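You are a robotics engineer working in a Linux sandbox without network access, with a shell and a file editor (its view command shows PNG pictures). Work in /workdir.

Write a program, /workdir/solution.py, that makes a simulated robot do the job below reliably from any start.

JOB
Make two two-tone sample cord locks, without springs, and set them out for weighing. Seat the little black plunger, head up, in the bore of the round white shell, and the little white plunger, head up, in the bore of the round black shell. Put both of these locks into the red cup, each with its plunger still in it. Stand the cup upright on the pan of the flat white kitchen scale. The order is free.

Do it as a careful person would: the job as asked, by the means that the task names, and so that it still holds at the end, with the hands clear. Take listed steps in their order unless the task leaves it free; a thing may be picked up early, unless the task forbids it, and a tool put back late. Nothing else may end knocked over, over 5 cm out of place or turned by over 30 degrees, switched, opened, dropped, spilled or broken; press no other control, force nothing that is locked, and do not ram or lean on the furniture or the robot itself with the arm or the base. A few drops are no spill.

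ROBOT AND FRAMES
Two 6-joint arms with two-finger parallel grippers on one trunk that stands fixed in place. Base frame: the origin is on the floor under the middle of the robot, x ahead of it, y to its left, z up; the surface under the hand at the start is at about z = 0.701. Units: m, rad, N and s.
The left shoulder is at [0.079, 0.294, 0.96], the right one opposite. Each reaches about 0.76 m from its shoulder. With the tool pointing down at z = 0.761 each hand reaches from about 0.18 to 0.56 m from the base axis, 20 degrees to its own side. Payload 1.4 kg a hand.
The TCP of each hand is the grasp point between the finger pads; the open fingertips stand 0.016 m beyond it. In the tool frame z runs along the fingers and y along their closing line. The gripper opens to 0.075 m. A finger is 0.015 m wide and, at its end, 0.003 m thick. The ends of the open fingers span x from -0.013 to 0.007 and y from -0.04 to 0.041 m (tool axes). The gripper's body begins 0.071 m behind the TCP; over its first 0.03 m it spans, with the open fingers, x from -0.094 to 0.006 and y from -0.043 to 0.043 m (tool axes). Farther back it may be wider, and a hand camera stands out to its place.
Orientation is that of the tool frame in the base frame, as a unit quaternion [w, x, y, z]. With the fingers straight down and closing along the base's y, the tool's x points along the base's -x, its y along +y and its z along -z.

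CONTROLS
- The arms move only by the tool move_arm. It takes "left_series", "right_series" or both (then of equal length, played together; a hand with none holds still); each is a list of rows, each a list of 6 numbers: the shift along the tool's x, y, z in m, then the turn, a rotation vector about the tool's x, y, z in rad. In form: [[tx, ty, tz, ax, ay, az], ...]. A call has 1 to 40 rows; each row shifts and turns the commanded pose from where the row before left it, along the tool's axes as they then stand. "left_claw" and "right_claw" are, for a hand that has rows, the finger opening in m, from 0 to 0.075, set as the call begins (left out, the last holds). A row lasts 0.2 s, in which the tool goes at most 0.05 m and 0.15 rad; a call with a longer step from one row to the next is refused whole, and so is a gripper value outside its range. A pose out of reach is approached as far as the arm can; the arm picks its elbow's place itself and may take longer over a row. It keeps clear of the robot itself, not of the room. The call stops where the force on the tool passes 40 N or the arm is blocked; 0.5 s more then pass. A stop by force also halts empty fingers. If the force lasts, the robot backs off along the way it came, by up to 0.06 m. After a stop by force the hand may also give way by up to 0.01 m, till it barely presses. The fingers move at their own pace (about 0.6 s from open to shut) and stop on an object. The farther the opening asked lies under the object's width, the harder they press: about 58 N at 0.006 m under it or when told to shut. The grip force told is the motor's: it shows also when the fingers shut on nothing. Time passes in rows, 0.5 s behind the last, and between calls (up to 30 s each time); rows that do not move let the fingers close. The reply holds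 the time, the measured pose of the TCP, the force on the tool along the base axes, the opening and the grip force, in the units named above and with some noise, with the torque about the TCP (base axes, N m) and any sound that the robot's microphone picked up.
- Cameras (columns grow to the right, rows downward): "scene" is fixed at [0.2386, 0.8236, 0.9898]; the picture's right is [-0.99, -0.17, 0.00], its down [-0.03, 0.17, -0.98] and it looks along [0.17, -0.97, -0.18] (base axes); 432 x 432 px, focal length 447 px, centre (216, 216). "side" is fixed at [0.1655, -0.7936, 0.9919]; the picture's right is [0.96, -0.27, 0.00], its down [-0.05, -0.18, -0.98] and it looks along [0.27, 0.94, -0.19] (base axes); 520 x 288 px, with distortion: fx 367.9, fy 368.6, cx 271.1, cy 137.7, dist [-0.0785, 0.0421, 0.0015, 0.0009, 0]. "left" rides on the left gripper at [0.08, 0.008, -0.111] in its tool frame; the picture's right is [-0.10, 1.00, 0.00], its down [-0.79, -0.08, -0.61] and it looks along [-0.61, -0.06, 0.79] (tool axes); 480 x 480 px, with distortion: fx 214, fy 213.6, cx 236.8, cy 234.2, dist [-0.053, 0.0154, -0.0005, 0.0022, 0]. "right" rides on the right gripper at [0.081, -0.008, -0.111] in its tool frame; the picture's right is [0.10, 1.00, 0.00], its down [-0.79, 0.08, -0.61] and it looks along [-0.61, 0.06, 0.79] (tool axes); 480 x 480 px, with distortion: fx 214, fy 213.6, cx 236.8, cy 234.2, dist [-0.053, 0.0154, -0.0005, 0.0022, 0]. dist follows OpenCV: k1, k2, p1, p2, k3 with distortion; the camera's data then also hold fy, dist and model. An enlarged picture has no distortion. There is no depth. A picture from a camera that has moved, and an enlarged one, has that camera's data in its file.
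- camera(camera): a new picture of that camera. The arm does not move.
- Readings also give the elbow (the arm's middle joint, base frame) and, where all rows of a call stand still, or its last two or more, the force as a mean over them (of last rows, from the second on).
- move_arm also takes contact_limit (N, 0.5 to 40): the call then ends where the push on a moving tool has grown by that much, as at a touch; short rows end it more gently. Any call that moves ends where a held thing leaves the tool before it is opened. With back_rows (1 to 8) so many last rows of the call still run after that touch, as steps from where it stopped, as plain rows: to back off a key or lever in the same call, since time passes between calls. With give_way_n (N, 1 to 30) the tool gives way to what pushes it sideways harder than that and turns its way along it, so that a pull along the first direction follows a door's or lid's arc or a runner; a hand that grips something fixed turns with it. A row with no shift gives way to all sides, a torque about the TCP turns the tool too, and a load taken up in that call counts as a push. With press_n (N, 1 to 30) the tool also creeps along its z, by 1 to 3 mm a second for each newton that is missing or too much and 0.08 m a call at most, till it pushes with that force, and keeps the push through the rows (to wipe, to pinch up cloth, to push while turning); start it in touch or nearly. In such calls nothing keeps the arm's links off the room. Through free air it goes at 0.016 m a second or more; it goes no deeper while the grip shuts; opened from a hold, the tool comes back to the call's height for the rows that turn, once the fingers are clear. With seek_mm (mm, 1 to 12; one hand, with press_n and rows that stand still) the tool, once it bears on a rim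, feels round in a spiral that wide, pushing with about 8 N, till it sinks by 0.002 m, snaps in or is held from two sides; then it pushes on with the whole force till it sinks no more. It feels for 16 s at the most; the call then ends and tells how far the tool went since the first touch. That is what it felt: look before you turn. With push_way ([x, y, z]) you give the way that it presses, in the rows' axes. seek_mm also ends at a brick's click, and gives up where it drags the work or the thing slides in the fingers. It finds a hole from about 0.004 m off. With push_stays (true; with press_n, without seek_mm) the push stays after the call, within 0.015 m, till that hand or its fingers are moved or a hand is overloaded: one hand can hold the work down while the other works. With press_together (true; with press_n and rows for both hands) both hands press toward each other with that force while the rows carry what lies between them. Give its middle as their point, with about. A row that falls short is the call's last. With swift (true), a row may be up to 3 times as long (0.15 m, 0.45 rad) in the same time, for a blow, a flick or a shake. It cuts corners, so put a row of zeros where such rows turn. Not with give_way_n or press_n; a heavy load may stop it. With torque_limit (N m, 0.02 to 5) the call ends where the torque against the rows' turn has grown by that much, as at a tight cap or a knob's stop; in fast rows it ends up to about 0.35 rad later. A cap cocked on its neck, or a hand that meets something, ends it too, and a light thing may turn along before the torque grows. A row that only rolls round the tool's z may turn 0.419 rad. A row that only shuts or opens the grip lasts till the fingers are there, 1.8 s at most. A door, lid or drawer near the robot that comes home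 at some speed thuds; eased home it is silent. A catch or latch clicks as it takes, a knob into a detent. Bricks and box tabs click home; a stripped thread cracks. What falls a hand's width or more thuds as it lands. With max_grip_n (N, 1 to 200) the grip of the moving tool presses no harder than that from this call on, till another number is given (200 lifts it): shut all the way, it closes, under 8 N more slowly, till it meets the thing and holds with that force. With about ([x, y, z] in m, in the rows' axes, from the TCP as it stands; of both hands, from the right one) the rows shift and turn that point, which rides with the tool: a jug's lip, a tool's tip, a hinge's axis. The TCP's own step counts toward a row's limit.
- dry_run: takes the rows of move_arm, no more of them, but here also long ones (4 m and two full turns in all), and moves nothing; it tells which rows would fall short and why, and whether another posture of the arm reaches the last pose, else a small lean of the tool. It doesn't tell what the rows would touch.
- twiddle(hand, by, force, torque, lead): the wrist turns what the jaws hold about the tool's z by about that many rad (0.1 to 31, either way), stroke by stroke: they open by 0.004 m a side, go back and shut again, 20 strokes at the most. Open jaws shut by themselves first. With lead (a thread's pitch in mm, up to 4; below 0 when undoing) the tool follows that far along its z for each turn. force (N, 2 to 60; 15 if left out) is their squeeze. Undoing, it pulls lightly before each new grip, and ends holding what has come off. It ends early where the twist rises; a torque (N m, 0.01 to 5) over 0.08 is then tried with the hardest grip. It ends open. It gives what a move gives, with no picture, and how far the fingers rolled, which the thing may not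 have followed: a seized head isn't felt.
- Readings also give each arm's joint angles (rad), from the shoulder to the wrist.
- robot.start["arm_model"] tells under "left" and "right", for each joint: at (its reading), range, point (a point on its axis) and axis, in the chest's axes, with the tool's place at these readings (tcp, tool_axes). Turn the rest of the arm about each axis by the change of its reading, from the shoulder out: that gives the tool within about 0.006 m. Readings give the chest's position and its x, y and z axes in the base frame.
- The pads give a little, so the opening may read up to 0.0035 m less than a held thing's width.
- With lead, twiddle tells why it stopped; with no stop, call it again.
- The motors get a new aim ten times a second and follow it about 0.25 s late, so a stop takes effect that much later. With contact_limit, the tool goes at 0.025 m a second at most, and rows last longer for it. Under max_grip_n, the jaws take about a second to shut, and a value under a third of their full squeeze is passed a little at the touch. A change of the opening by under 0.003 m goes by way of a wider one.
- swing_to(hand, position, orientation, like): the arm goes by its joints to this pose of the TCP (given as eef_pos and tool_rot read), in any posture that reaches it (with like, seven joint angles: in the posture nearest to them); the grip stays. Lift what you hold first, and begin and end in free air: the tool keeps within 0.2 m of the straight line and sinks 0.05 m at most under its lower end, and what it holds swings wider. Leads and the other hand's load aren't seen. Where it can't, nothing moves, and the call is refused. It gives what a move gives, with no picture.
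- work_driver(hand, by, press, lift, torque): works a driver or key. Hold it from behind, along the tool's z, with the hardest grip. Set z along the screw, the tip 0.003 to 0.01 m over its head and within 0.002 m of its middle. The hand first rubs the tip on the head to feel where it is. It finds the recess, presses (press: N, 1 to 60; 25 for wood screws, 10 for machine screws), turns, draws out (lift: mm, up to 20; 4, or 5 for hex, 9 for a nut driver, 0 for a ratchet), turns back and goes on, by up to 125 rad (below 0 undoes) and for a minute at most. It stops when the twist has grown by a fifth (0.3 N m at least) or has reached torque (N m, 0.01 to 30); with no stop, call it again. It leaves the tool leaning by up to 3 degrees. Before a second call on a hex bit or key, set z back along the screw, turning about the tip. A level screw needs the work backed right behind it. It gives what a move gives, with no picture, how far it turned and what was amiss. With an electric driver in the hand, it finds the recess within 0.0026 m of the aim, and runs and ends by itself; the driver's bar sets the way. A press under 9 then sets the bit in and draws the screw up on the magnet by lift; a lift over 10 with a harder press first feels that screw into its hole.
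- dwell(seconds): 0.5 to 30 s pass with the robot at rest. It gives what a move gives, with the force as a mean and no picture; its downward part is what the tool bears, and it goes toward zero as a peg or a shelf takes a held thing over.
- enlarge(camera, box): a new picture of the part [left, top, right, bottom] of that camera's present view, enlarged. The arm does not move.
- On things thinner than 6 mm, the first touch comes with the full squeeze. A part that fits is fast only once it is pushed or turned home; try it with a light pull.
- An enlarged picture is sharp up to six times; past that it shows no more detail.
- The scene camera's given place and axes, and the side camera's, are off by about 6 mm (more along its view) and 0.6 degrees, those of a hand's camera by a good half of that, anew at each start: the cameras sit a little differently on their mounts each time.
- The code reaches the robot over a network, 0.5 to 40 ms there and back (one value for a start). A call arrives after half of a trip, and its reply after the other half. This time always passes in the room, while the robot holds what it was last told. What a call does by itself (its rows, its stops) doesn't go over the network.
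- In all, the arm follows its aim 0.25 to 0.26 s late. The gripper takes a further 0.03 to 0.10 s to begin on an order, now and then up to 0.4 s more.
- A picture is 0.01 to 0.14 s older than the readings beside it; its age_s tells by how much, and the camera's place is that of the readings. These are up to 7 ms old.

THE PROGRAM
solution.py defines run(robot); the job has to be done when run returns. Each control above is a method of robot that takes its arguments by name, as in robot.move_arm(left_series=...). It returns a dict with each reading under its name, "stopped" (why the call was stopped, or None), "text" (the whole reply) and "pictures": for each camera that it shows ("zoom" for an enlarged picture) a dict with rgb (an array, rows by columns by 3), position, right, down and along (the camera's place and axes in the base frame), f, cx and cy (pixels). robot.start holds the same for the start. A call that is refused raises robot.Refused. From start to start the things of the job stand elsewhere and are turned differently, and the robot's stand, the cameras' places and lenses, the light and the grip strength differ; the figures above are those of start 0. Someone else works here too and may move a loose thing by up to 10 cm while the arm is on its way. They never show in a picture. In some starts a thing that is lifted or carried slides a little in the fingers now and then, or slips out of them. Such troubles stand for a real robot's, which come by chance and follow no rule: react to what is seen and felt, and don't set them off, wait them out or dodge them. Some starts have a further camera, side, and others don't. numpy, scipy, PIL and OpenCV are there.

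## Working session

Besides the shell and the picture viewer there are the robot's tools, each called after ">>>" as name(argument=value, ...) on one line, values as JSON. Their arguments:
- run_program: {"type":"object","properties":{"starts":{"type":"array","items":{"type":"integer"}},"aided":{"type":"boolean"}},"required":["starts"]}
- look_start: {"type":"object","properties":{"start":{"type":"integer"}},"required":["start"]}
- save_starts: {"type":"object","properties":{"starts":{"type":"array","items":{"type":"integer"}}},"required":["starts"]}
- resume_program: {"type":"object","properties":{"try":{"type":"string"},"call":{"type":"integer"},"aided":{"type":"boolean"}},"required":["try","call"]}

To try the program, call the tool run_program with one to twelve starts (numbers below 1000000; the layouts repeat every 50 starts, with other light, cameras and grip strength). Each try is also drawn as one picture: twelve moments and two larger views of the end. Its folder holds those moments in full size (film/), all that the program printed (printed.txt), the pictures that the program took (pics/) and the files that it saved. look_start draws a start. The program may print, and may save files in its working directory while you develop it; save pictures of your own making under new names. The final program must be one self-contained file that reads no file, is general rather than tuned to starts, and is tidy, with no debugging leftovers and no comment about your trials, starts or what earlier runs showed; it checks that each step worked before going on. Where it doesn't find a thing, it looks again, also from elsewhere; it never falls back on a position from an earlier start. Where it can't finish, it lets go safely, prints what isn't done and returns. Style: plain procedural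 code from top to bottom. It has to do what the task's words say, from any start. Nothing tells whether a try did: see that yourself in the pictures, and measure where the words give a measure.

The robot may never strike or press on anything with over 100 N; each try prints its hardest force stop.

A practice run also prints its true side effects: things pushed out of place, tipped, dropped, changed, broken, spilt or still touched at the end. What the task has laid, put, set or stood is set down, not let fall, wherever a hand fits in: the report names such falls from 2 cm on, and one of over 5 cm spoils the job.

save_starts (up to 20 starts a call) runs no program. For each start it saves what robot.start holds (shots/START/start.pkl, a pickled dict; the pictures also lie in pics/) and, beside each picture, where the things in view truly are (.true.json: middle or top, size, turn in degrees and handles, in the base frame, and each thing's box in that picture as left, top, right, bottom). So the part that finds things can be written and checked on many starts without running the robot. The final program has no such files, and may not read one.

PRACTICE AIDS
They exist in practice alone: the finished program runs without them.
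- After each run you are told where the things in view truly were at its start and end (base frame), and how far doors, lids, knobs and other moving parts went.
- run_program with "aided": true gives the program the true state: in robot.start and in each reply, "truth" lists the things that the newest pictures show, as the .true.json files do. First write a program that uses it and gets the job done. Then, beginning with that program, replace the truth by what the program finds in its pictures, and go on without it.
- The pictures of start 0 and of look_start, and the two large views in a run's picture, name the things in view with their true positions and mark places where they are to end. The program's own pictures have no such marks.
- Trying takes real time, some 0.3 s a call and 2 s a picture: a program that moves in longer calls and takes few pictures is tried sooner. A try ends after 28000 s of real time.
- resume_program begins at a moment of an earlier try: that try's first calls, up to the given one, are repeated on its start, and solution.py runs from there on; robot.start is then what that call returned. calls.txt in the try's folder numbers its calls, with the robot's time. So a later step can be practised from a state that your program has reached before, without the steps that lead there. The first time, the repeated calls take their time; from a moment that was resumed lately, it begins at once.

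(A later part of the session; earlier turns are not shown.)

View /workdir/view/a.png

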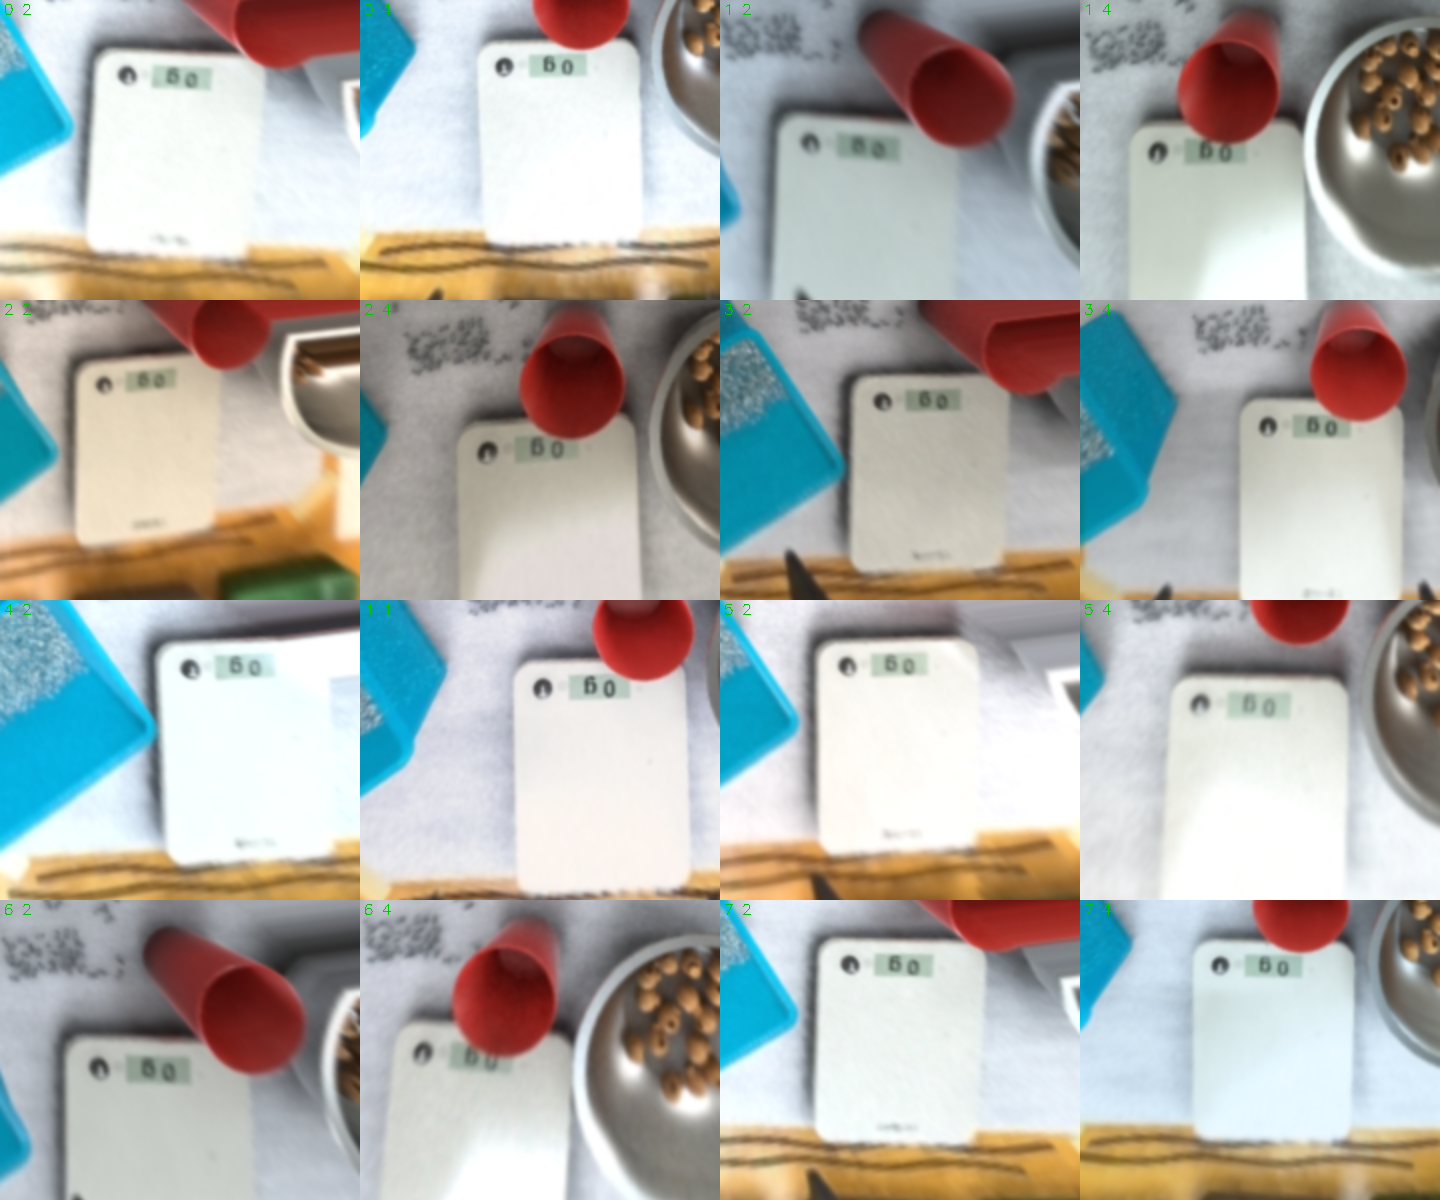

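```bash
cd /workdir/dev; cat mk.sh; ls src; wc -l src/*; cat src/0*.py src/10_kin.py src/15_dbg.py src/20_move.py
```

```text
#!/bin/sh
# mk.sh experiment-files : builds solution.py from the sources and an experiment
cd /workdir && cat dev/src/[1-8]*.py "$@" > solution.py && python3 -c "import ast;ast.parse(open('solution.py').read())"
10_kin.py
15_dbg.py
20_move.py
30_fit.py
40_look.py
50_scene.py
55_measure.py
60_plan.py
65_search.py
70_parts.py
75_cup.py
80_run.py
  115 src/10_kin.py
   28 src/15_dbg.py
  146 src/20_move.py
  187 src/30_fit.py
  119 src/40_look.py
  165 src/50_scene.py
  154 src/55_measure.py
  145 src/60_plan.py
  106 src/65_search.py
  291 src/70_parts.py
  217 src/75_cup.py
   72 src/80_run.py
 1745 total
import cv2
import numpy as np
from scipy import ndimage
from scipy.spatial.transform import Rotation

HANDS = ("left", "right")
JOINTS = [0, 1, 3, 4, 5, 6]  # the six joints that move, among the seven that are read
STIFFNESS = np.array([80.0, 80.0, 80.0, 10.0, 10.0, 10.0])  # of the joints' motors, N m / rad
UP = np.array([0.0, 0.0, 1.0])
TIP = 0.016  # the fingertips' place along the tool's z

OTHER = {"black": "white", "white": "black"}
PARTS = [(kind, tone) for kind in ("shell", "plunger") for tone in OTHER]

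TABLE = 0.701
CUP, CUP_HEIGHT = 0.0405, 0.065  # radius and height of the rim
BOWL, BOWL_HEIGHT = 0.1, 0.065
BOX_HEIGHT = 0.078
SCALE_LENGTH, SCALE_WIDTH, SCALE_HEIGHT = 0.22, 0.17, 0.018
BUTTON = np.array([-0.085, -0.057])  # the tare button, ahead of and left of the scale's middle


# ---------------------------------------------------------------- geometry

def unit(v):
    return v / np.linalg.norm(v)


def turn(rotvec):
    return cv2.Rodrigues(np.asarray(rotvec, float))[0]


def turn_vector(matrix):
    return Rotation.from_matrix(matrix).as_rotvec()


def wrap(angle):
    return (angle + np.pi) % (2 * np.pi) - np.pi


def heading(yaw):
    return np.array([np.cos(yaw), np.sin(yaw), 0.0])


def tool_axes(yaw, tilt=0.0, roll=0.0):
    """Fingers down, camera looking toward yaw; tilt leans the fingers that way, roll sideways."""
    return turn([0, 0, yaw]) @ turn([roll, 0, 0]) @ turn([0, -tilt, 0]) @ np.diag([-1.0, 1.0, -1.0])


# ---------------------------------------------------------------- kinematics

def make_arm(start, hand):
    model = start["arm_model"][hand]
    chest = np.array(start["chest position"])
    axes = np.array(model["axis"])[JOINTS]
    at = np.array(model["at"])[JOINTS]
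    return {
        "hand": hand,
        "at": at,
        "range": np.array(model["range"])[JOINTS],
        "points": np.array(model["point"])[JOINTS] + chest,
        "axes": axes / np.linalg.norm(axes, axis=1, keepdims=True),
        "tcp": np.array(model["tcp"]) + chest,
        "tool": Rotation.from_matrix(np.array(model["tool_axes"]).T).as_matrix(),
        "q": at.copy(),  # joint angles as read
        "aim": at.copy(),  # where the motors are believed to aim
        "band": np.array([3.8, 13.5, 5.0, 4.5, 5.0, 4.5]) * 1e-3,  # lag of a sliding joint
        "opening": start[hand + "_opening"],
        "held": None,  # what the hand holds: its name, and its middle and axis in the tool's frame
        "measured": False,
        "parked": False,
    }


def forward(arm, q):
    """The TCP's place and axes, and the Jacobian, at joint angles q."""
    rot, shift, points, axes = np.eye(3), np.zeros(3), [], []
    for point, axis, angle in zip(arm["points"], arm["axes"], q - arm["at"]):
        points.append(rot @ point + shift)
        axes.append(rot @ axis)
        step = turn(axis * angle)
        shift = shift + rot @ (point - step @ point)
        rot = rot @ step
    place = rot @ arm["tcp"] + shift
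    axes = np.array(axes)
    return place, rot @ arm["tool"], np.vstack([np.cross(axes, place - np.array(points)).T, axes.T])


def inverse(arm, place, axes, seed=None, margin=0.03):
    """Joint angles for a pose of the TCP, or None if it is out of reach."""
    if seed is None:
        away = place - arm["points"][0]
        bearing = np.arctan2(away[1], away[0])
        sign = arm["axes"][0][2]
        twist = wrap(np.arctan2(axes[1, 1], axes[0, 1]) - np.pi / 2 - bearing)
        seed = np.array([sign * bearing, 0.7, 1.6, 0.6, 1.57, -sign * twist])
    q = np.array(seed, float)
    for _ in range(30):
        p, rot, jacobian = forward(arm, q)
        error = np.r_[place - p, cv2.Rodrigues(axes @ rot.T)[0].ravel()]
        if np.abs(error).max() < 2e-5:
            low, high = arm["range"].T
            return q if np.all(q > low + margin) and np.all(q < high - margin) and q[2] > 0.55 else None
        step = np.linalg.solve(jacobian.T @ jacobian + 1e-5 * np.eye(6), jacobian.T @ error)
        q += step * min(1.0, 0.4 / np.abs(step).max())
    return None


def read_joints(arm, reply):
    """The joint readings, refined by the finer reading of the TCP."""
    read = np.array(reply[arm["hand"] + "_joint angles"])[JOINTS]
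    place, _, jacobian = forward(arm, read)
    system = np.vstack([jacobian[:3] / 1.2e-4, np.eye(6) / 3e-4])
    target = np.r_[(np.array(reply[arm["hand"] + "_eef_pos"]) - place) / 1.2e-4, np.zeros(6)]
    return read + np.linalg.lstsq(system, target, rcond=None)[0]
import pickle, time
np.set_printoptions(linewidth=200,suppress=True,precision=2)
TRACE=[]
def trace(kind,picture,curves):
    at,_=outline_in_picture(picture,curves)
    at=at[in_sight(picture,at)]
    if TRACE and TRACE[-1]['picture']['rgb'] is picture['rgb']: TRACE[-1]['at']=np.vstack([TRACE[-1]['at'],at]);TRACE[-1]['kind']+=' '+kind
    else: TRACE.append(dict(kind=kind,picture={k:v for k,v in picture.items() if k not in("field","channels")},at=at))
def dump():
    pickle.dump(TRACE,open('trace.pkl','wb'))
def log(job,*a):
    print('%5.1f #%d'%(job['reply']['clock'],len(TRACE)-1),*[('%.3f'%x if isinstance(x,float) else x) for x in a],file=open('log.txt','a'))
def truth(job,arm,label=''):
    if 'truth' not in job['robot'].start: return
    T=job['robot'].camera(camera=arm['hand'])['truth']
    log(job,'  TRUTH',label,*['%s%s/%s'%(t['name'].split()[-1][:2],np.round(np.array(t['centre'])*1000).astype(int).tolist(),t['tilt']) for t in T if t['name'] in('cord lock plunger','cord lock shell','red cup for rejects')])
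JOB=[None]
def log_reply(job,reply):
    JOB[0]=job
    if reply["stopped"] or "out of reach" in reply["text"]: log(job, "  STOP", reply["stopped"], [l[-90:] for l in reply["text"].split("\n") if "reach" in l])
    h=[l for l in reply['text'].split('\n') if 'heard' in l]
    if h: log(job,'  '+h[0])
def rel(job,arm,yaw):
    if 'truth' not in job['robot'].start: return ''
    T=job['robot'].camera(camera=arm['hand'])['truth'];P=held_place(arm) if arm['held'] else stance(arm)[:3]
    f=lambda n:min((t for t in T if t['name']==n),key=lambda t:np.linalg.norm(t['centre']-P),default=dict(centre=[0,0,0],tilt=-1))
    a,b=f('cord lock plunger'),f('cord lock shell');d=1000*(np.array(a['centre'])-b['centre'])@tool_axes(yaw)
    return 'T[%.0f %.0f %.0f] t %d %d'%(*d,a['tilt'],b['tilt'])


# ---------------------------------------------------------------- moving

def pose(arm):
    return forward(arm, arm["q"])[:2]


def stance_of(place, axes):
    """The fingertips' place and the tool's yaw, tilt and roll, as six numbers."""
    yaw, roll, pitch = Rotation.from_matrix(axes @ np.diag([-1.0, 1.0, -1.0])).as_euler("ZXY")
    return np.r_[place + TIP * axes[:, 2], yaw, -pitch, roll]


def stance(arm):
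    return stance_of(*pose(arm))


def stance_pose(target):
    axes = tool_axes(*target[3:])
    return target[:3] - TIP * axes[:, 2], axes


def shifted(target, shift):
    return target + np.r_[shift, 0, 0, 0]


def rows_between(arm, aims):
    """Rows that take the commanded pose through these sets of joint angles."""
    rows, (place, axes, _) = [], forward(arm, aims[0])
    for aim in aims[1:]:
        next_place, next_axes, _ = forward(arm, aim)
        row = np.r_[axes.T @ (next_place - place), turn_vector(axes.T @ next_axes)]
        parts = int(np.ceil(max(np.linalg.norm(row[:3]) / 0.047, np.linalg.norm(row[3:]) / 0.145, 1e-9)))
        for part in range(parts):
            shift = turn(row[3:] * part / parts).T @ row[:3]
            rows.append([float(x) for x in np.r_[shift, row[3:]] / parts])
        place, axes = next_place, next_axes
    return rows


def take_readings(job, arm, reply):
    job["reply"] = reply
    arm.update(q=read_joints(arm, reply), opening=reply[arm["hand"] + "_opening"], parked=False)
    log_reply(job, reply)


def play(job, arm, aims, claw=None, free=True, **options):
    """Sends the motors through these aims. In free air, a joint that slid tells where its aim really is."""
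    hand, before = arm["hand"], arm["q"]
    rows = rows_between(arm, [arm["aim"]] + list(aims))
    if claw is not None:
        options[hand + "_claw"] = float(claw)
    for first in range(0, len(rows), 40):
        reply = job["robot"].move_arm(**{hand + "_series": rows[first:first + 40]}, **options)
        if reply["stopped"]:
            break
    take_readings(job, arm, reply)
    q, band = arm["q"], arm["band"]
    last = aims[-1] - (aims[-2] if len(aims) > 1 else arm["aim"])
    way = np.sign(np.where(np.abs(last) > 2 * band, last, q - before))
    slid = np.abs(q - before) > 0.0035
    short = "out of reach" in reply["text"]
    if reply["stopped"] or short:
        arm["aim"] = q.copy()
    elif free:
        arm["aim"] = np.where(slid, q + way * band, np.clip(aims[-1], q - band, q + band))
    else:
        arm["aim"] = aims[-1]
    return not reply["stopped"] and not short


def follow(job, arm, path, **options):
    """Takes the joints along a path, leading each by its lag so that it ends where it should."""
    aims, last, lead = [], arm["q"], np.zeros(6)
    for q in path:
        step = q - last
        lead = np.where(np.abs(step) > 0.0012, np.sign(step) * arm["band"], lead)
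        aims.append(q + lead)
        last = q
    return play(job, arm, aims, **options)


def glide(arm, targets, stride=0.03):
    """Joint angles along straight ways from stance to stance, or None if out of reach."""
    path, q, last = [], arm["q"], stance(arm)
    for target in targets:
        step = target - last
        count = int(np.ceil(max(np.linalg.norm(step[:3]) / stride, np.linalg.norm(step[3:]) / 0.11, 1e-9)))
        for share in np.arange(1, count + 1) / count:
            q = inverse(arm, *stance_pose(last + share * step), q, 0.0)
            if q is None:
                return None
            path.append(q)
        last = target
    return path


def go(job, arm, *targets, stride=0.03, **options):
    path = glide(arm, targets, stride)
    return path is not None and follow(job, arm, path, **options)


def sweep(arm, start, end):
    """Joint angles along the straight way in joint space."""
    (p0, r0, _), (p1, r1, _) = forward(arm, start), forward(arm, end)
    count = max(np.linalg.norm(p1 - p0) / 0.035, np.linalg.norm(turn_vector(r0.T @ r1)) / 0.11, np.abs(end - start).max() / 0.15)
    count = int(np.ceil(count + 1e-9))
    return [start + (end - start) * step / count for step in range(1, count + 1)]


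def stand_still(job, arm, rows, **options):
    """Rows without a step, for the fingers to move or for the arm's own pressing and seeking."""
    take_readings(job, arm, job["robot"].move_arm(**{arm["hand"] + "_series": [[0.0] * 6] * rows}, **options))


def bear_down(job, arm, up, force):
    """Leans straight down on what the tool touches, which the soft wrist would not do by itself."""
    lean = forward(arm, arm["q"])[2][:3].T @ (-force * up) / STIFFNESS
    lean += np.clip(lean, -arm["band"], arm["band"])
    play(job, arm, [arm["q"] + share * lean for share in (0.2, 0.4, 0.6, 0.8, 1.0, 1.0, 1.0)], free=False)


def let_off(job, arm):
    """Takes the push off what the tool touches."""
    play(job, arm, [(arm["aim"] + arm["q"]) / 2, arm["q"]], free=False)


def press_down(job, arm, up, force, rows, **options):
    """Creeps down until the tool bears on something."""
    stand_still(job, arm, rows, press_n=force, push_way=[float(x) for x in -up @ pose(arm)[1]], **options)
    arm["aim"] = np.clip(arm["aim"], arm["q"] - arm["band"], arm["q"] + arm["band"])


def open_fingers(job, arm, opening):
    stand_still(job, arm, 3, **{arm["hand"] + "_claw": opening})
    arm["held"] = None


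def shut_fingers(job, arm, force):
    """Shuts the fingers until they press, and tells how far apart they stay."""
    for _ in range(3):
        stand_still(job, arm, 6, max_grip_n=force, **{arm["hand"] + "_claw": 0.0})
        if job["reply"][arm["hand"] + "_grip_force"] > 0.6 * force:
            break
    return arm["opening"]cat: 'src/0*.py': No such file or directory
```

```bash
cd /workdir/dev; cat src/30_fit.py src/40_look.py src/50_scene.py
```

```text
# ---------------------------------------------------------------- fitting parts in enlarged pictures
# Places and directions in this section are in the camera's own frame.

BALL = 0.0095  # a shell is a ball of this radius,
BALL_BELOW, BALL_ABOVE = 0.0082, 0.0076  # cut off so far below and above its middle,
BORE = 0.0054  # with a bore of this radius
PEG, PEG_HEIGHT = 0.00477, 0.0152  # a plunger's radius and height,
HEAD, SKIRT_AT, HEAD_AT = 0.00492, 0.0026, 0.0141  # its head's radius, and the heights of its two widest edges
SEATED = 0.0088  # how far from the shell's middle the head's edge of a seated plunger lies


def camera_axes(picture):
    axes = np.column_stack([picture["right"], picture["down"], picture["along"]])
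    u, _, vt = np.linalg.svd(axes)
    return u @ vt


def pixels(picture, points):
    return points[..., :2] / points[..., 2:] * picture["f"] + [picture["cx"], picture["cy"]]


def ray(picture, pixel):
    return np.array([(pixel[0] - picture["cx"]) / picture["f"], (pixel[1] - picture["cy"]) / picture["f"], 1.0])


def edge_channels(picture):
    """Brightness and warmth of colour, scaled so that their edges count alike."""
    if "channels" not in picture:
        red, green, blue = np.moveaxis(picture["rgb"].astype(np.float32), -1, 0)
        grey = 0.3 * red + 0.5 * green + 0.2 * blue
        warmth = 3.0 * (0.5 * (red + green) - blue * np.median((red + green + 1) / (2 * blue + 1)))
        picture["channels"] = np.dstack([cv2.GaussianBlur(grey, (0, 0), 0.8), cv2.GaussianBlur(warmth, (0, 0), 1.3)])
    return picture["channels"]


def ring(middle, axis, radius, angles, toward):
    """Points and tangents of a circle; angle 0 lies on the side of the direction toward."""
    first = unit(toward - axis * (toward @ axis))
    second = np.cross(axis, first)
    cos, sin = np.cos(angles)[:, None], np.sin(angles)[:, None]
    return middle + radius * (cos * first + sin * second), cos * second - sin * first


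def shell_outline(middle, axis, bore=False):
    """The curves that a shell shows: its limb and, if asked, the edge of its bore."""
    view, distance = unit(middle), np.linalg.norm(middle)
    limb_middle = middle - view * BALL ** 2 / distance
    limb_radius = BALL * np.sqrt(1 - (BALL / distance) ** 2)
    circle = np.linspace(0, 2 * np.pi, 150, endpoint=False)
    curves = [ring(limb_middle, view, limb_radius, circle, np.array([0.0, 1.0, 0.0]))]
    if bore:
        curves.append(ring(middle + BALL_ABOVE * axis, axis, BORE, circle[::2], -view))
    return curves


def plunger_outline(middle, axis):
    """The curves that a plunger shows: the near edge of its skirt, its sides and the far edge of its head."""
    foot = middle - PEG_HEIGHT / 2 * axis
    if foot @ axis > 0:
        skirt_way = foot
    else:
        skirt_way = -foot
    limit = np.arccos(min(0.9, 1.3 * PEG / np.linalg.norm(np.cross(foot, axis))))
    curves = [ring(foot + SKIRT_AT * axis, axis, PEG, np.linspace(-limit, limit, 40), skirt_way),
              ring(foot + HEAD_AT * axis, axis, HEAD, np.linspace(limit, 2 * np.pi - limit, 50), skirt_way)]
    heights = np.linspace(SKIRT_AT, HEAD_AT - 0.002, 12)[:, None]
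    for flank in ring(foot, axis, PEG, np.array([-limit, limit]), -foot)[0]:
        curves.append((flank + heights * axis, np.tile(axis, (len(heights), 1))))
    return curves


def leaned(axis, angles):
    """An axis turned by two small angles."""
    first = unit(np.cross(axis, [1.0, 0.0, 0.0]))
    return unit(axis + angles[0] * first + angles[1] * np.cross(axis, first))


def outline_in_picture(picture, curves):
    points, tangents = (np.vstack(part) for part in zip(*curves))
    at = pixels(picture, points)
    along = pixels(picture, points + 1e-4 * tangents) - at
    along /= np.linalg.norm(along, axis=1, keepdims=True) + 1e-12
    return at, along[:, ::-1] * [1, -1]


def edge_offsets(channels, at, normals, reach):
    """How far along each normal the nearest clear edge lies, and how strong it is."""
    steps = np.arange(-reach - 1, reach + 1.01, 0.5)
    profile = 0
    for slide in (-2.0, -1.0, 0.0, 1.0, 2.0):
        spots = (at + slide * normals[:, ::-1] * [1, -1])[:, None] + steps[:, None] * normals[:, None]
        spots = spots.astype(np.float32)
        profile = profile + cv2.remap(channels, spots[..., 0], spots[..., 1], cv2.INTER_CUBIC, borderMode=cv2.BORDER_REPLICATE) / 5
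    slope = np.linalg.norm(profile[:, 2:] - profile[:, :-2], axis=2)
    slope *= ((profile[:, 1:-1, 0] + 5) / (profile[..., 0].mean(axis=1, keepdims=True) + 5)) ** 2.5  # dark things look shrunk
    steps = steps[1:-1]
    peaks = (slope[:, 1:-1] >= slope[:, :-2]) & (slope[:, 1:-1] > slope[:, 2:])
    score = peaks * np.sqrt(slope[:, 1:-1]) * np.exp(-0.5 * (steps[1:-1] / (0.8 * reach)) ** 2)
    best, rows = score.argmax(axis=1) + 1, np.arange(len(at))
    before, top, after = slope[rows, best - 1], slope[rows, best], slope[rows, best + 1]
    offsets = steps[best] + 0.25 * np.clip((after - before) / np.maximum(2 * top - before - after, 1e-6), -1, 1)
    return offsets, np.where(score.max(axis=1) > 0, top, 0.0)


def in_sight(picture, at):
    """Which of these pixels lie in the picture and aren't hidden."""
    across, down = np.clip(np.round(at).astype(int), 0, 479).T
    return np.all((at > 3) & (at < 476), axis=1) & picture["open"][down, across]


def fit_outline(picture, outline, start, spread, reaches=(6, 4, 3, 2, 2)):
    """Moves an outline's parameters onto the edges. Returns them and how well it fits, from 0 to 1."""
    values, spread = np.array(start, float), np.array(spread, float)
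    for reach in reaches:
        at, normals = outline_in_picture(picture, outline(values))
        offsets, strength = edge_offsets(edge_channels(picture), at, normals, reach)
        seen = in_sight(picture, at)
        trust = seen * np.clip((strength - 1.0) / 4.0, 0, 1)
        slopes = np.column_stack([((outline_in_picture(picture, outline(values + step))[0] - at) * normals).sum(axis=1) / step.sum()
                                  for step in np.diag(spread * 1e-3)])
        change = np.zeros(len(values))
        for width in np.geomspace(reach, 0.25 * reach, 6):
            miss = offsets - slopes @ change
            weight = trust / (1 + (miss / width) ** 2) ** 2
            normal = slopes.T @ (weight[:, None] * slopes) + np.diag(0.5 / spread ** 2)
            change = np.linalg.solve(normal, slopes.T @ (weight * offsets) + 0.5 * (start - values) / spread ** 2)
        values = values + change
    share = (trust * (np.abs(miss) < 0.8)).sum() / max(seen.sum(), 0.3 * len(seen))
    return values, (share + agreement(picture, outline(values))) / 2


def edge_field(dx, dy, seen, clear, blur):
    """Edges as doubled directions; those that are stronger than clear count little more for it."""
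    scale = seen / ((dx ** 2 + dy ** 2).sum(axis=2) + clear ** 2)
    return [cv2.GaussianBlur(np.float32(part.sum(axis=2) * scale), (0, 0), blur) for part in (dx ** 2 - dy ** 2, 2 * dx * dy)]


def doubled(normals):
    return normals[..., 0] ** 2 - normals[..., 1] ** 2, 2 * normals[..., 0] * normals[..., 1]


def picture_field(picture):
    if "field" not in picture:
        dy, dx = np.gradient(cv2.GaussianBlur(edge_channels(picture), (0, 0), 1.2), axis=(0, 1))
        picture["field"] = np.dstack(edge_field(dx, dy, picture["open"], 2.0, 1.3))
    return picture["field"]


def agreement(picture, curves):
    """How well the picture's edges run along an outline, from 0 to 1."""
    at, normals = outline_in_picture(picture, curves)
    seen = in_sight(picture, at)
    across, down = np.round(at[seen]).astype(int).T
    return (picture_field(picture)[down, across] * np.column_stack(doubled(normals[seen]))).sum() / max(seen.sum(), 0.3 * len(seen))


def best_shifts(picture, curves, reach, count):
    """The shifts in the picture, up to reach, at which an outline lies best on edges."""
    at, normals = outline_in_picture(picture, curves)
    field = picture_field(picture)
    total = np.zeros((2 * reach + 1, 2 * reach + 1), np.float32)
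    for (u, v), (nx, ny) in list(zip(np.round(at).astype(int), normals))[::2]:
        left, top = max(u - reach, 0), max(v - reach, 0)
        patch = field[top:max(v + reach + 1, 0), left:max(u + reach + 1, 0)] @ np.float32([nx * nx - ny * ny, 2 * nx * ny])
        total[top - v + reach:, left - u + reach:][:patch.shape[0], :patch.shape[1]] += patch
    shifts = []
    for _ in range(count):
        v, u = np.unravel_index(total.argmax(), total.shape)
        shifts.append(np.array([u - reach, v - reach], float))
        total[max(v - 6, 0):v + 7, max(u - 6, 0):u + 7] = -np.inf
    return shifts


def find_outline(picture, shape, guess, reach, sizes=(1.0, 0.955, 1.045, 0.91, 1.09)):
    """Finds a shape, a function of its place, within reach (m) of a guess. Returns the place and the share that fits."""
    best = (guess, 0.0)
    spread = [0.01, 0.01, 0.01 if len(sizes) > 1 else 0.0001]
    for size in sizes:
        place = guess * size
        for shift in best_shifts(picture, shape(place), int(reach * picture["f"] / place[2]), 2):
            start = ray(picture, pixels(picture, place) + shift) * place[2]
            best = max(best, fit_outline(picture, shape, start, spread), key=lambda found: found[1])
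        if best[1] > 0.75:
            break
    return best


# ---------------------------------------------------------------- looking with a hand's camera

FINGER = np.array([[0.006, 0.0, TIP], [0.006, 0.003, TIP], [-0.006, 0.0, TIP], [-0.006, 0.003, TIP],
                   [0.007, 0.0, -0.01], [0.007, 0.007, -0.01], [-0.027, 0.0, -0.01], [-0.027, 0.007, -0.01],
                   [0.007, 0.0, -0.044], [0.007, 0.02, -0.044], [-0.07, 0.0, -0.044], [-0.07, 0.02, -0.044]])


def mount_camera(arm, picture):
    """Notes the lens of the hand's camera and how it sits on the tool."""
    place, axes = pose(arm)
    arm["lens"] = picture
    arm["eye"] = axes.T @ (picture["position"] - place)
    arm["eye_axes"] = axes.T @ camera_axes(picture)


def camera_pose(arm):
    place, axes = pose(arm)
    return place + axes @ arm["eye"], axes @ arm["eye_axes"]


def tool_to_camera(arm, points):
    return (points - arm["eye"]) @ arm["eye_axes"]


def lens_matrix(picture):
    return np.array([[picture["f"], 0, picture["cx"]], [0, picture.get("fy", picture["f"]), picture["cy"]], [0, 0, 1]])


def lens_pixels(picture, points):
    """Where points in the camera's frame show in a whole picture."""
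    flat = np.asarray(points, float).reshape(-1, 1, 3)
    return cv2.projectPoints(flat, np.zeros(3), np.zeros(3), lens_matrix(picture), picture.get("dist"))[0][:, 0]


def enlarged(job, arm, box):
    picture = job["robot"].enlarge(camera=arm["hand"], box=box)["pictures"]["zoom"]
    picture["eye"], picture["axes"] = camera_pose(arm)
    picture["open"] = ~finger_cover(arm, picture)
    return picture


def close_up(job, arm, point, size=80):
    """An enlarged picture round a point in the camera's frame."""
    left, top = np.clip(np.round(lens_pixels(arm["lens"], point)[0] - size / 2), 0, 480 - size)
    return enlarged(job, arm, [int(left), int(top), int(left) + size, int(top) + size])


def wide_view(job, arm):
    picture = hide_held(arm, enlarged(job, arm, [0, 0, 480, 480]))
    picture["open"][295:] = False  # the gripper's body
    picture["open"] = ndimage.binary_erosion(picture["open"], iterations=3 if arm["measured"] else 9)
    return picture


def in_camera(picture, place):
    return (place - picture["eye"]) @ picture["axes"]


def in_room(picture, point):
    return picture["eye"] + picture["axes"] @ point


def hull_mask(picture, at, margin=4):
    mask = np.zeros(picture["rgb"].shape[:2], np.uint8)
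    cv2.fillConvexPoly(mask, cv2.convexHull(np.round(at).astype(np.int32)), 1)
    return cv2.dilate(mask, np.ones((2 * margin + 1,) * 2, np.uint8)) > 0


def hide_held(arm, picture):
    """Marks what lies behind a held part as hidden."""
    if arm["held"] and arm["held"]["name"] in PARTS:
        shape = plunger_outline if arm["held"]["name"][0] == "plunger" else shell_outline
        curves = shape(tool_to_camera(arm, arm["held"]["middle"]), arm["held"]["axis"] @ arm["eye_axes"])
        picture["open"] &= ~hull_mask(picture, outline_in_picture(picture, curves)[0])
    return picture


def finger_cover(arm, picture):
    """The pixels that lie behind the fingers."""
    corners = FINGER + [0, arm["opening"] / 2, 0]
    return np.any([hull_mask(picture, pixels(picture, tool_to_camera(arm, corners * [1, side, 1]))) for side in (-1, 1)], axis=0)


def find_fingertips(arm, picture, opening):
    """The point between the fingertips' front corners, in the camera's frame, or None."""
    expected = tool_to_camera(arm, np.array([[0.006, side * (opening / 2 + 0.0016), TIP] for side in (-1, 1)]))
    across = unit(np.diff(pixels(picture, expected), axis=0)[0])
    down = np.array([-across[1], across[0]])
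    grey = cv2.GaussianBlur(picture["rgb"].astype(np.float32).mean(axis=2), (0, 0), 0.8)
    rays = []
    for corner in pixels(picture, expected):
        rows, columns = np.mgrid[:grey.shape[0], :grey.shape[1]]
        along = (columns - corner[0]) * down[0] + (rows - corner[1]) * down[1]
        aside = (columns - corner[0]) * across[0] + (rows - corner[1]) * across[1]
        window = (np.abs(aside) < 85) & (along > -90) & (along < 130)
        dark, bright = np.percentile(grey[window], [5, 70])
        labels, count = ndimage.label(window & (grey < (dark + bright) / 2))
        if count == 0 or bright < 1.8 * dark:
            return None
        finger = labels == 1 + np.argmax(ndimage.sum(along > 110, labels, np.arange(1, count + 1)))
        end = np.sort(along[finger])[min(25, finger.sum() - 1)]
        stub = finger & (along > end + 4) & (along < end + 14)
        if abs(end) > 80 or not 180 < stub.sum() < 420:
            return None
        rays.append(ray(picture, corner + end * down + aside[stub].mean() * across))
    scale = np.linalg.norm(expected[1] - expected[0]) / np.linalg.norm(rays[1] - rays[0])
    middle = (rays[0] + rays[1]) / 2 * scale
    return middle - expected.mean(axis=0)


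def measure_hand(job, arm):
    """Corrects the camera's place on the tool by where it sees the open, empty fingertips."""
    picture = close_up(job, arm, tool_to_camera(arm, np.array([0.003, 0.0, TIP])))
    shift = find_fingertips(arm, picture, arm["opening"])
    if shift is not None and np.linalg.norm(shift) < 0.012:
        arm["eye"], arm["measured"] = arm["eye"] - arm["eye_axes"] @ shift, True
    return arm["measured"]


# ---------------------------------------------------------------- finding things in wide pictures

CELL = 0.002
CORNER = np.array([0.1, -0.5])
GRID = CORNER + CELL * np.stack(np.mgrid[:400, :500], axis=-1)


def top_view(picture, height):
    """A wide picture's colours (as logarithms) on a level plane, and which cells it shows."""
    local = in_camera(picture, np.dstack([GRID, np.full(GRID.shape[:2], TABLE + height)]))
    local[..., 2] = np.maximum(local[..., 2], 1e-3)
    across, down = np.moveaxis(pixels(picture, local).astype(np.float32), -1, 0)
    rgb = cv2.GaussianBlur(picture["rgb"].astype(np.float32), (0, 0), 0.5)
    colour = cv2.remap(rgb, across, down, cv2.INTER_LINEAR, borderMode=cv2.BORDER_REPLICATE)
    seen = cv2.remap(picture["open"].astype(np.uint8), across, down, cv2.INTER_NEAREST) > 0
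    return cv2.GaussianBlur(np.log(colour + 4), (0, 0), 0.6), seen


def shades(colour):
    """Brightness, warmth and redness."""
    red, green, blue = np.moveaxis(colour, -1, 0)
    return (red + green + blue) / 3, (red + green) / 2 - blue, red - green


def disc(radius):
    size = 2 * int(round(radius / CELL)) + 1
    return cv2.getStructuringElement(cv2.MORPH_ELLIPSE, (size, size))


def mean_within(values, radius):
    return cv2.filter2D(values.astype(np.float32), -1, disc(radius) / np.float32(disc(radius).sum()))


def greyish(colour, seen):
    """The cells that are light and grey, as the mat is."""
    light, warmth, redness = shades(colour)
    grey = seen & (np.abs(warmth) < 0.35) & (np.abs(redness) < 0.25)
    return grey & (light > np.percentile(light[grey], 90) - 0.8) if grey.any() else grey


def bare_mat(picture):
    """The cells that show smooth, light grey ground."""
    colour, seen = top_view(picture, 0.0)
    return greyish(colour, seen) & (np.hypot(*np.gradient(cv2.GaussianBlur(shades(colour)[0], (0, 0), 0.8))) < 0.035)


def small_blobs(picture, tone, height=0.008):
    """Small black or white things on grey ground, as (clearness, place), the clearest first."""
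    colour, seen = top_view(picture, height)
    light, warmth, redness = shades(colour)
    neutral = ndimage.binary_erosion(seen & (np.abs(warmth) < 0.45) & (np.abs(redness) < 0.3))
    grey = ndimage.binary_erosion(greyish(colour, seen))
    if tone == "black":
        level, usable = -cv2.GaussianBlur(light, (0, 0), 0.8) / 0.55, neutral
    else:
        usable = neutral & (cv2.morphologyEx(grey.astype(np.uint8), cv2.MORPH_CLOSE, disc(0.01)) > 0)
        weight = usable * np.exp(light)
        level = cv2.GaussianBlur(warmth * weight, (0, 0), 1.2) / (cv2.GaussianBlur(weight, (0, 0), 1.2) + 1e-6) / 0.02
    peaks = usable & (level == cv2.dilate(np.where(usable, level, -np.inf).astype(np.float32), disc(0.004)))
    angles = np.linspace(0, 2 * np.pi, 24, endpoint=False)
    around = np.round(11 * np.column_stack([np.cos(angles), np.sin(angles)])).astype(int)
    blobs = []
    for cell in np.argwhere(peaks[12:-12, 12:-12]) + 12:
        spots = tuple((cell + around).T)
        if grey[spots].sum() < 9:
            continue
        ground = np.percentile(level[spots][grey[spots]], 85)
        rise = level[tuple(cell)] - ground
        near = np.s_[cell[0] - 10:cell[0] + 11, cell[1] - 10:cell[1] + 11]
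        if rise > 1:
            labels, _ = ndimage.label((level[near] > ground + 0.5 * rise) & usable[near])
            blob = labels == labels[10, 10]
            if 5 < blob.sum() < 170:
                blobs.append((min(rise, 3) * (grey[spots].sum() / seen[spots].sum()) ** 2, np.r_[GRID[near][blob].mean(axis=0), TABLE + height]))
    blobs.sort(key=lambda blob: -blob[0])
    return [blob for index, blob in enumerate(blobs) if all(np.linalg.norm(blob[1] - other[1]) > 0.012 for other in blobs[:index])]


def best_cell(score):
    cell = np.unravel_index(score.argmax(), score.shape)
    return float(score[cell]), GRID[cell]


def spot_bowl(picture):
    """How clearly the steel bowl's rim shows, and its middle."""
    colour, seen = top_view(picture, BOWL_HEIGHT)
    _, warmth, redness = shades(colour)
    likely = (mean_within(seen & (redness < -0.4), 0.09) < 0.01) & (mean_within(seen & (warmth > 0.4), 0.07) > 0.05)
    offsets = CELL * np.stack(np.mgrid[-60:61, -60:61], axis=-1)
    distance = np.linalg.norm(offsets, axis=2) + 1e-9
    field, found = edge_field(*np.gradient(colour, axis=(0, 1)), seen, 0.04, 1.0), []
    for radius in BOWL * np.arange(0.88, 1.1, 0.025):
        rim = np.exp(-0.5 * ((distance - radius) / CELL) ** 2)
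        kernels = [np.float32(part * rim / rim.sum()) for part in doubled(offsets / distance[..., None])]
        score = sum(cv2.filter2D(part, -1, kernel, borderType=cv2.BORDER_CONSTANT) for part, kernel in zip(field, kernels))
        found.append(best_cell(score * likely) + (radius,))
    return max(found, key=lambda match: match[0])


def spot_box(picture):
    """Places on which the blue box stands."""
    inside = True
    for height in (0.0, BOX_HEIGHT):
        colour, seen = top_view(picture, height)
        _, warmth, redness = shades(colour)
        blue = cv2.morphologyEx(np.uint8(seen & (redness < -0.5) & (warmth < -0.3)), cv2.MORPH_OPEN, disc(0.004)) > 0
        labels, count = ndimage.label(ndimage.binary_dilation(blue, iterations=15))
        hull = np.zeros(blue.shape, np.uint8)
        if count:
            largest = 1 + np.argmax(ndimage.sum(blue, labels, np.arange(1, count + 1)))
            cv2.fillConvexPoly(hull, cv2.convexHull(np.int32(np.argwhere(blue & (labels == largest))[:, ::-1])), 1)
        inside = inside & (hull > 0)
    return GRID[::5, ::5][inside[::5, ::5]]


def spot_cups(picture):
    """The middles of red things of the cup's size that stand on the mat, the likeliest first."""
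    colour, seen = top_view(picture, CUP_HEIGHT)
    _, warmth, redness = shades(colour)
    red = ndimage.binary_fill_holes(seen & (redness > 0.45) & (redness > 0.9 * warmth))
    grey = greyish(colour, seen)
    labels, count = ndimage.label(red)
    depth = ndimage.distance_transform_edt(red) * CELL
    cups = []
    for label in range(1, count + 1):
        blob = labels == label
        radius, middle = best_cell(depth * blob)
        if 0.5 * CUP < radius < 1.3 * CUP and blob.sum() * CELL ** 2 < 9 * CUP ** 2:
            around = ndimage.binary_dilation(blob, iterations=10) & ~blob & seen
            cups.append((grey[around].mean() - abs(radius / CUP - 1), np.r_[middle, TABLE + CUP_HEIGHT]))
    return sorted((cup for cup in cups if cup[0] > 0), key=lambda cup: -cup[0])


def rectangle(length, width, count):
    """Points and normals along the straight sides of a rectangle round the origin."""
    points, normals = [], []
    for normal in np.array([[1, 0], [0, 1], [-1, 0], [0, -1]]):
        side = normal[::-1] * np.linspace(-0.42, 0.42, count)[:, None] + normal / 2
        points.append(side * [length, width])
        normals.append(np.tile(normal, (count, 1)))
    return np.vstack(points), np.vstack(normals)


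def spot_scale(picture):
    """How clearly the scale shows, its middle, and the heading from its display to its pan.

    Each black spot is tried as the tare button, with the scale's edges and its display round it."""
    colour, seen = top_view(picture, SCALE_HEIGHT)
    field = edge_field(*np.gradient(colour, axis=(0, 1)), seen, 0.04, 1.5)
    body, display = rectangle(SCALE_LENGTH, SCALE_WIDTH, 24), rectangle(0.024, 0.06, 10)
    points = np.vstack([body[0], display[0] + [BUTTON[0], 0]]) - BUTTON
    normals = np.vstack([body[1], display[1]])
    best = (0.0, None, 0.0)
    for _, button in small_blobs(picture, "black", SCALE_HEIGHT)[:12]:
        for yaw in np.arange(-np.pi, np.pi, 0.035):
            flat = turn([0, 0, yaw])[:2, :2]
            sizes = np.array([[along, across] for along in (0.9, 0.95, 1.0, 1.05, 1.1) for across in (0.92, 1.0, 1.08)])
            cells = np.moveaxis((button[:2] + (points * sizes[:, None]) @ flat.T - CORNER) / CELL, -1, 0)
            score = sum(ndimage.map_coordinates(part, cells, order=0) * weights
                        for part, weights in zip(field, doubled(normals @ flat.T))).mean(axis=1).max()
            if score > best[0]:
                best = (score, button - np.r_[flat @ BUTTON, 0], yaw)
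    return best
```

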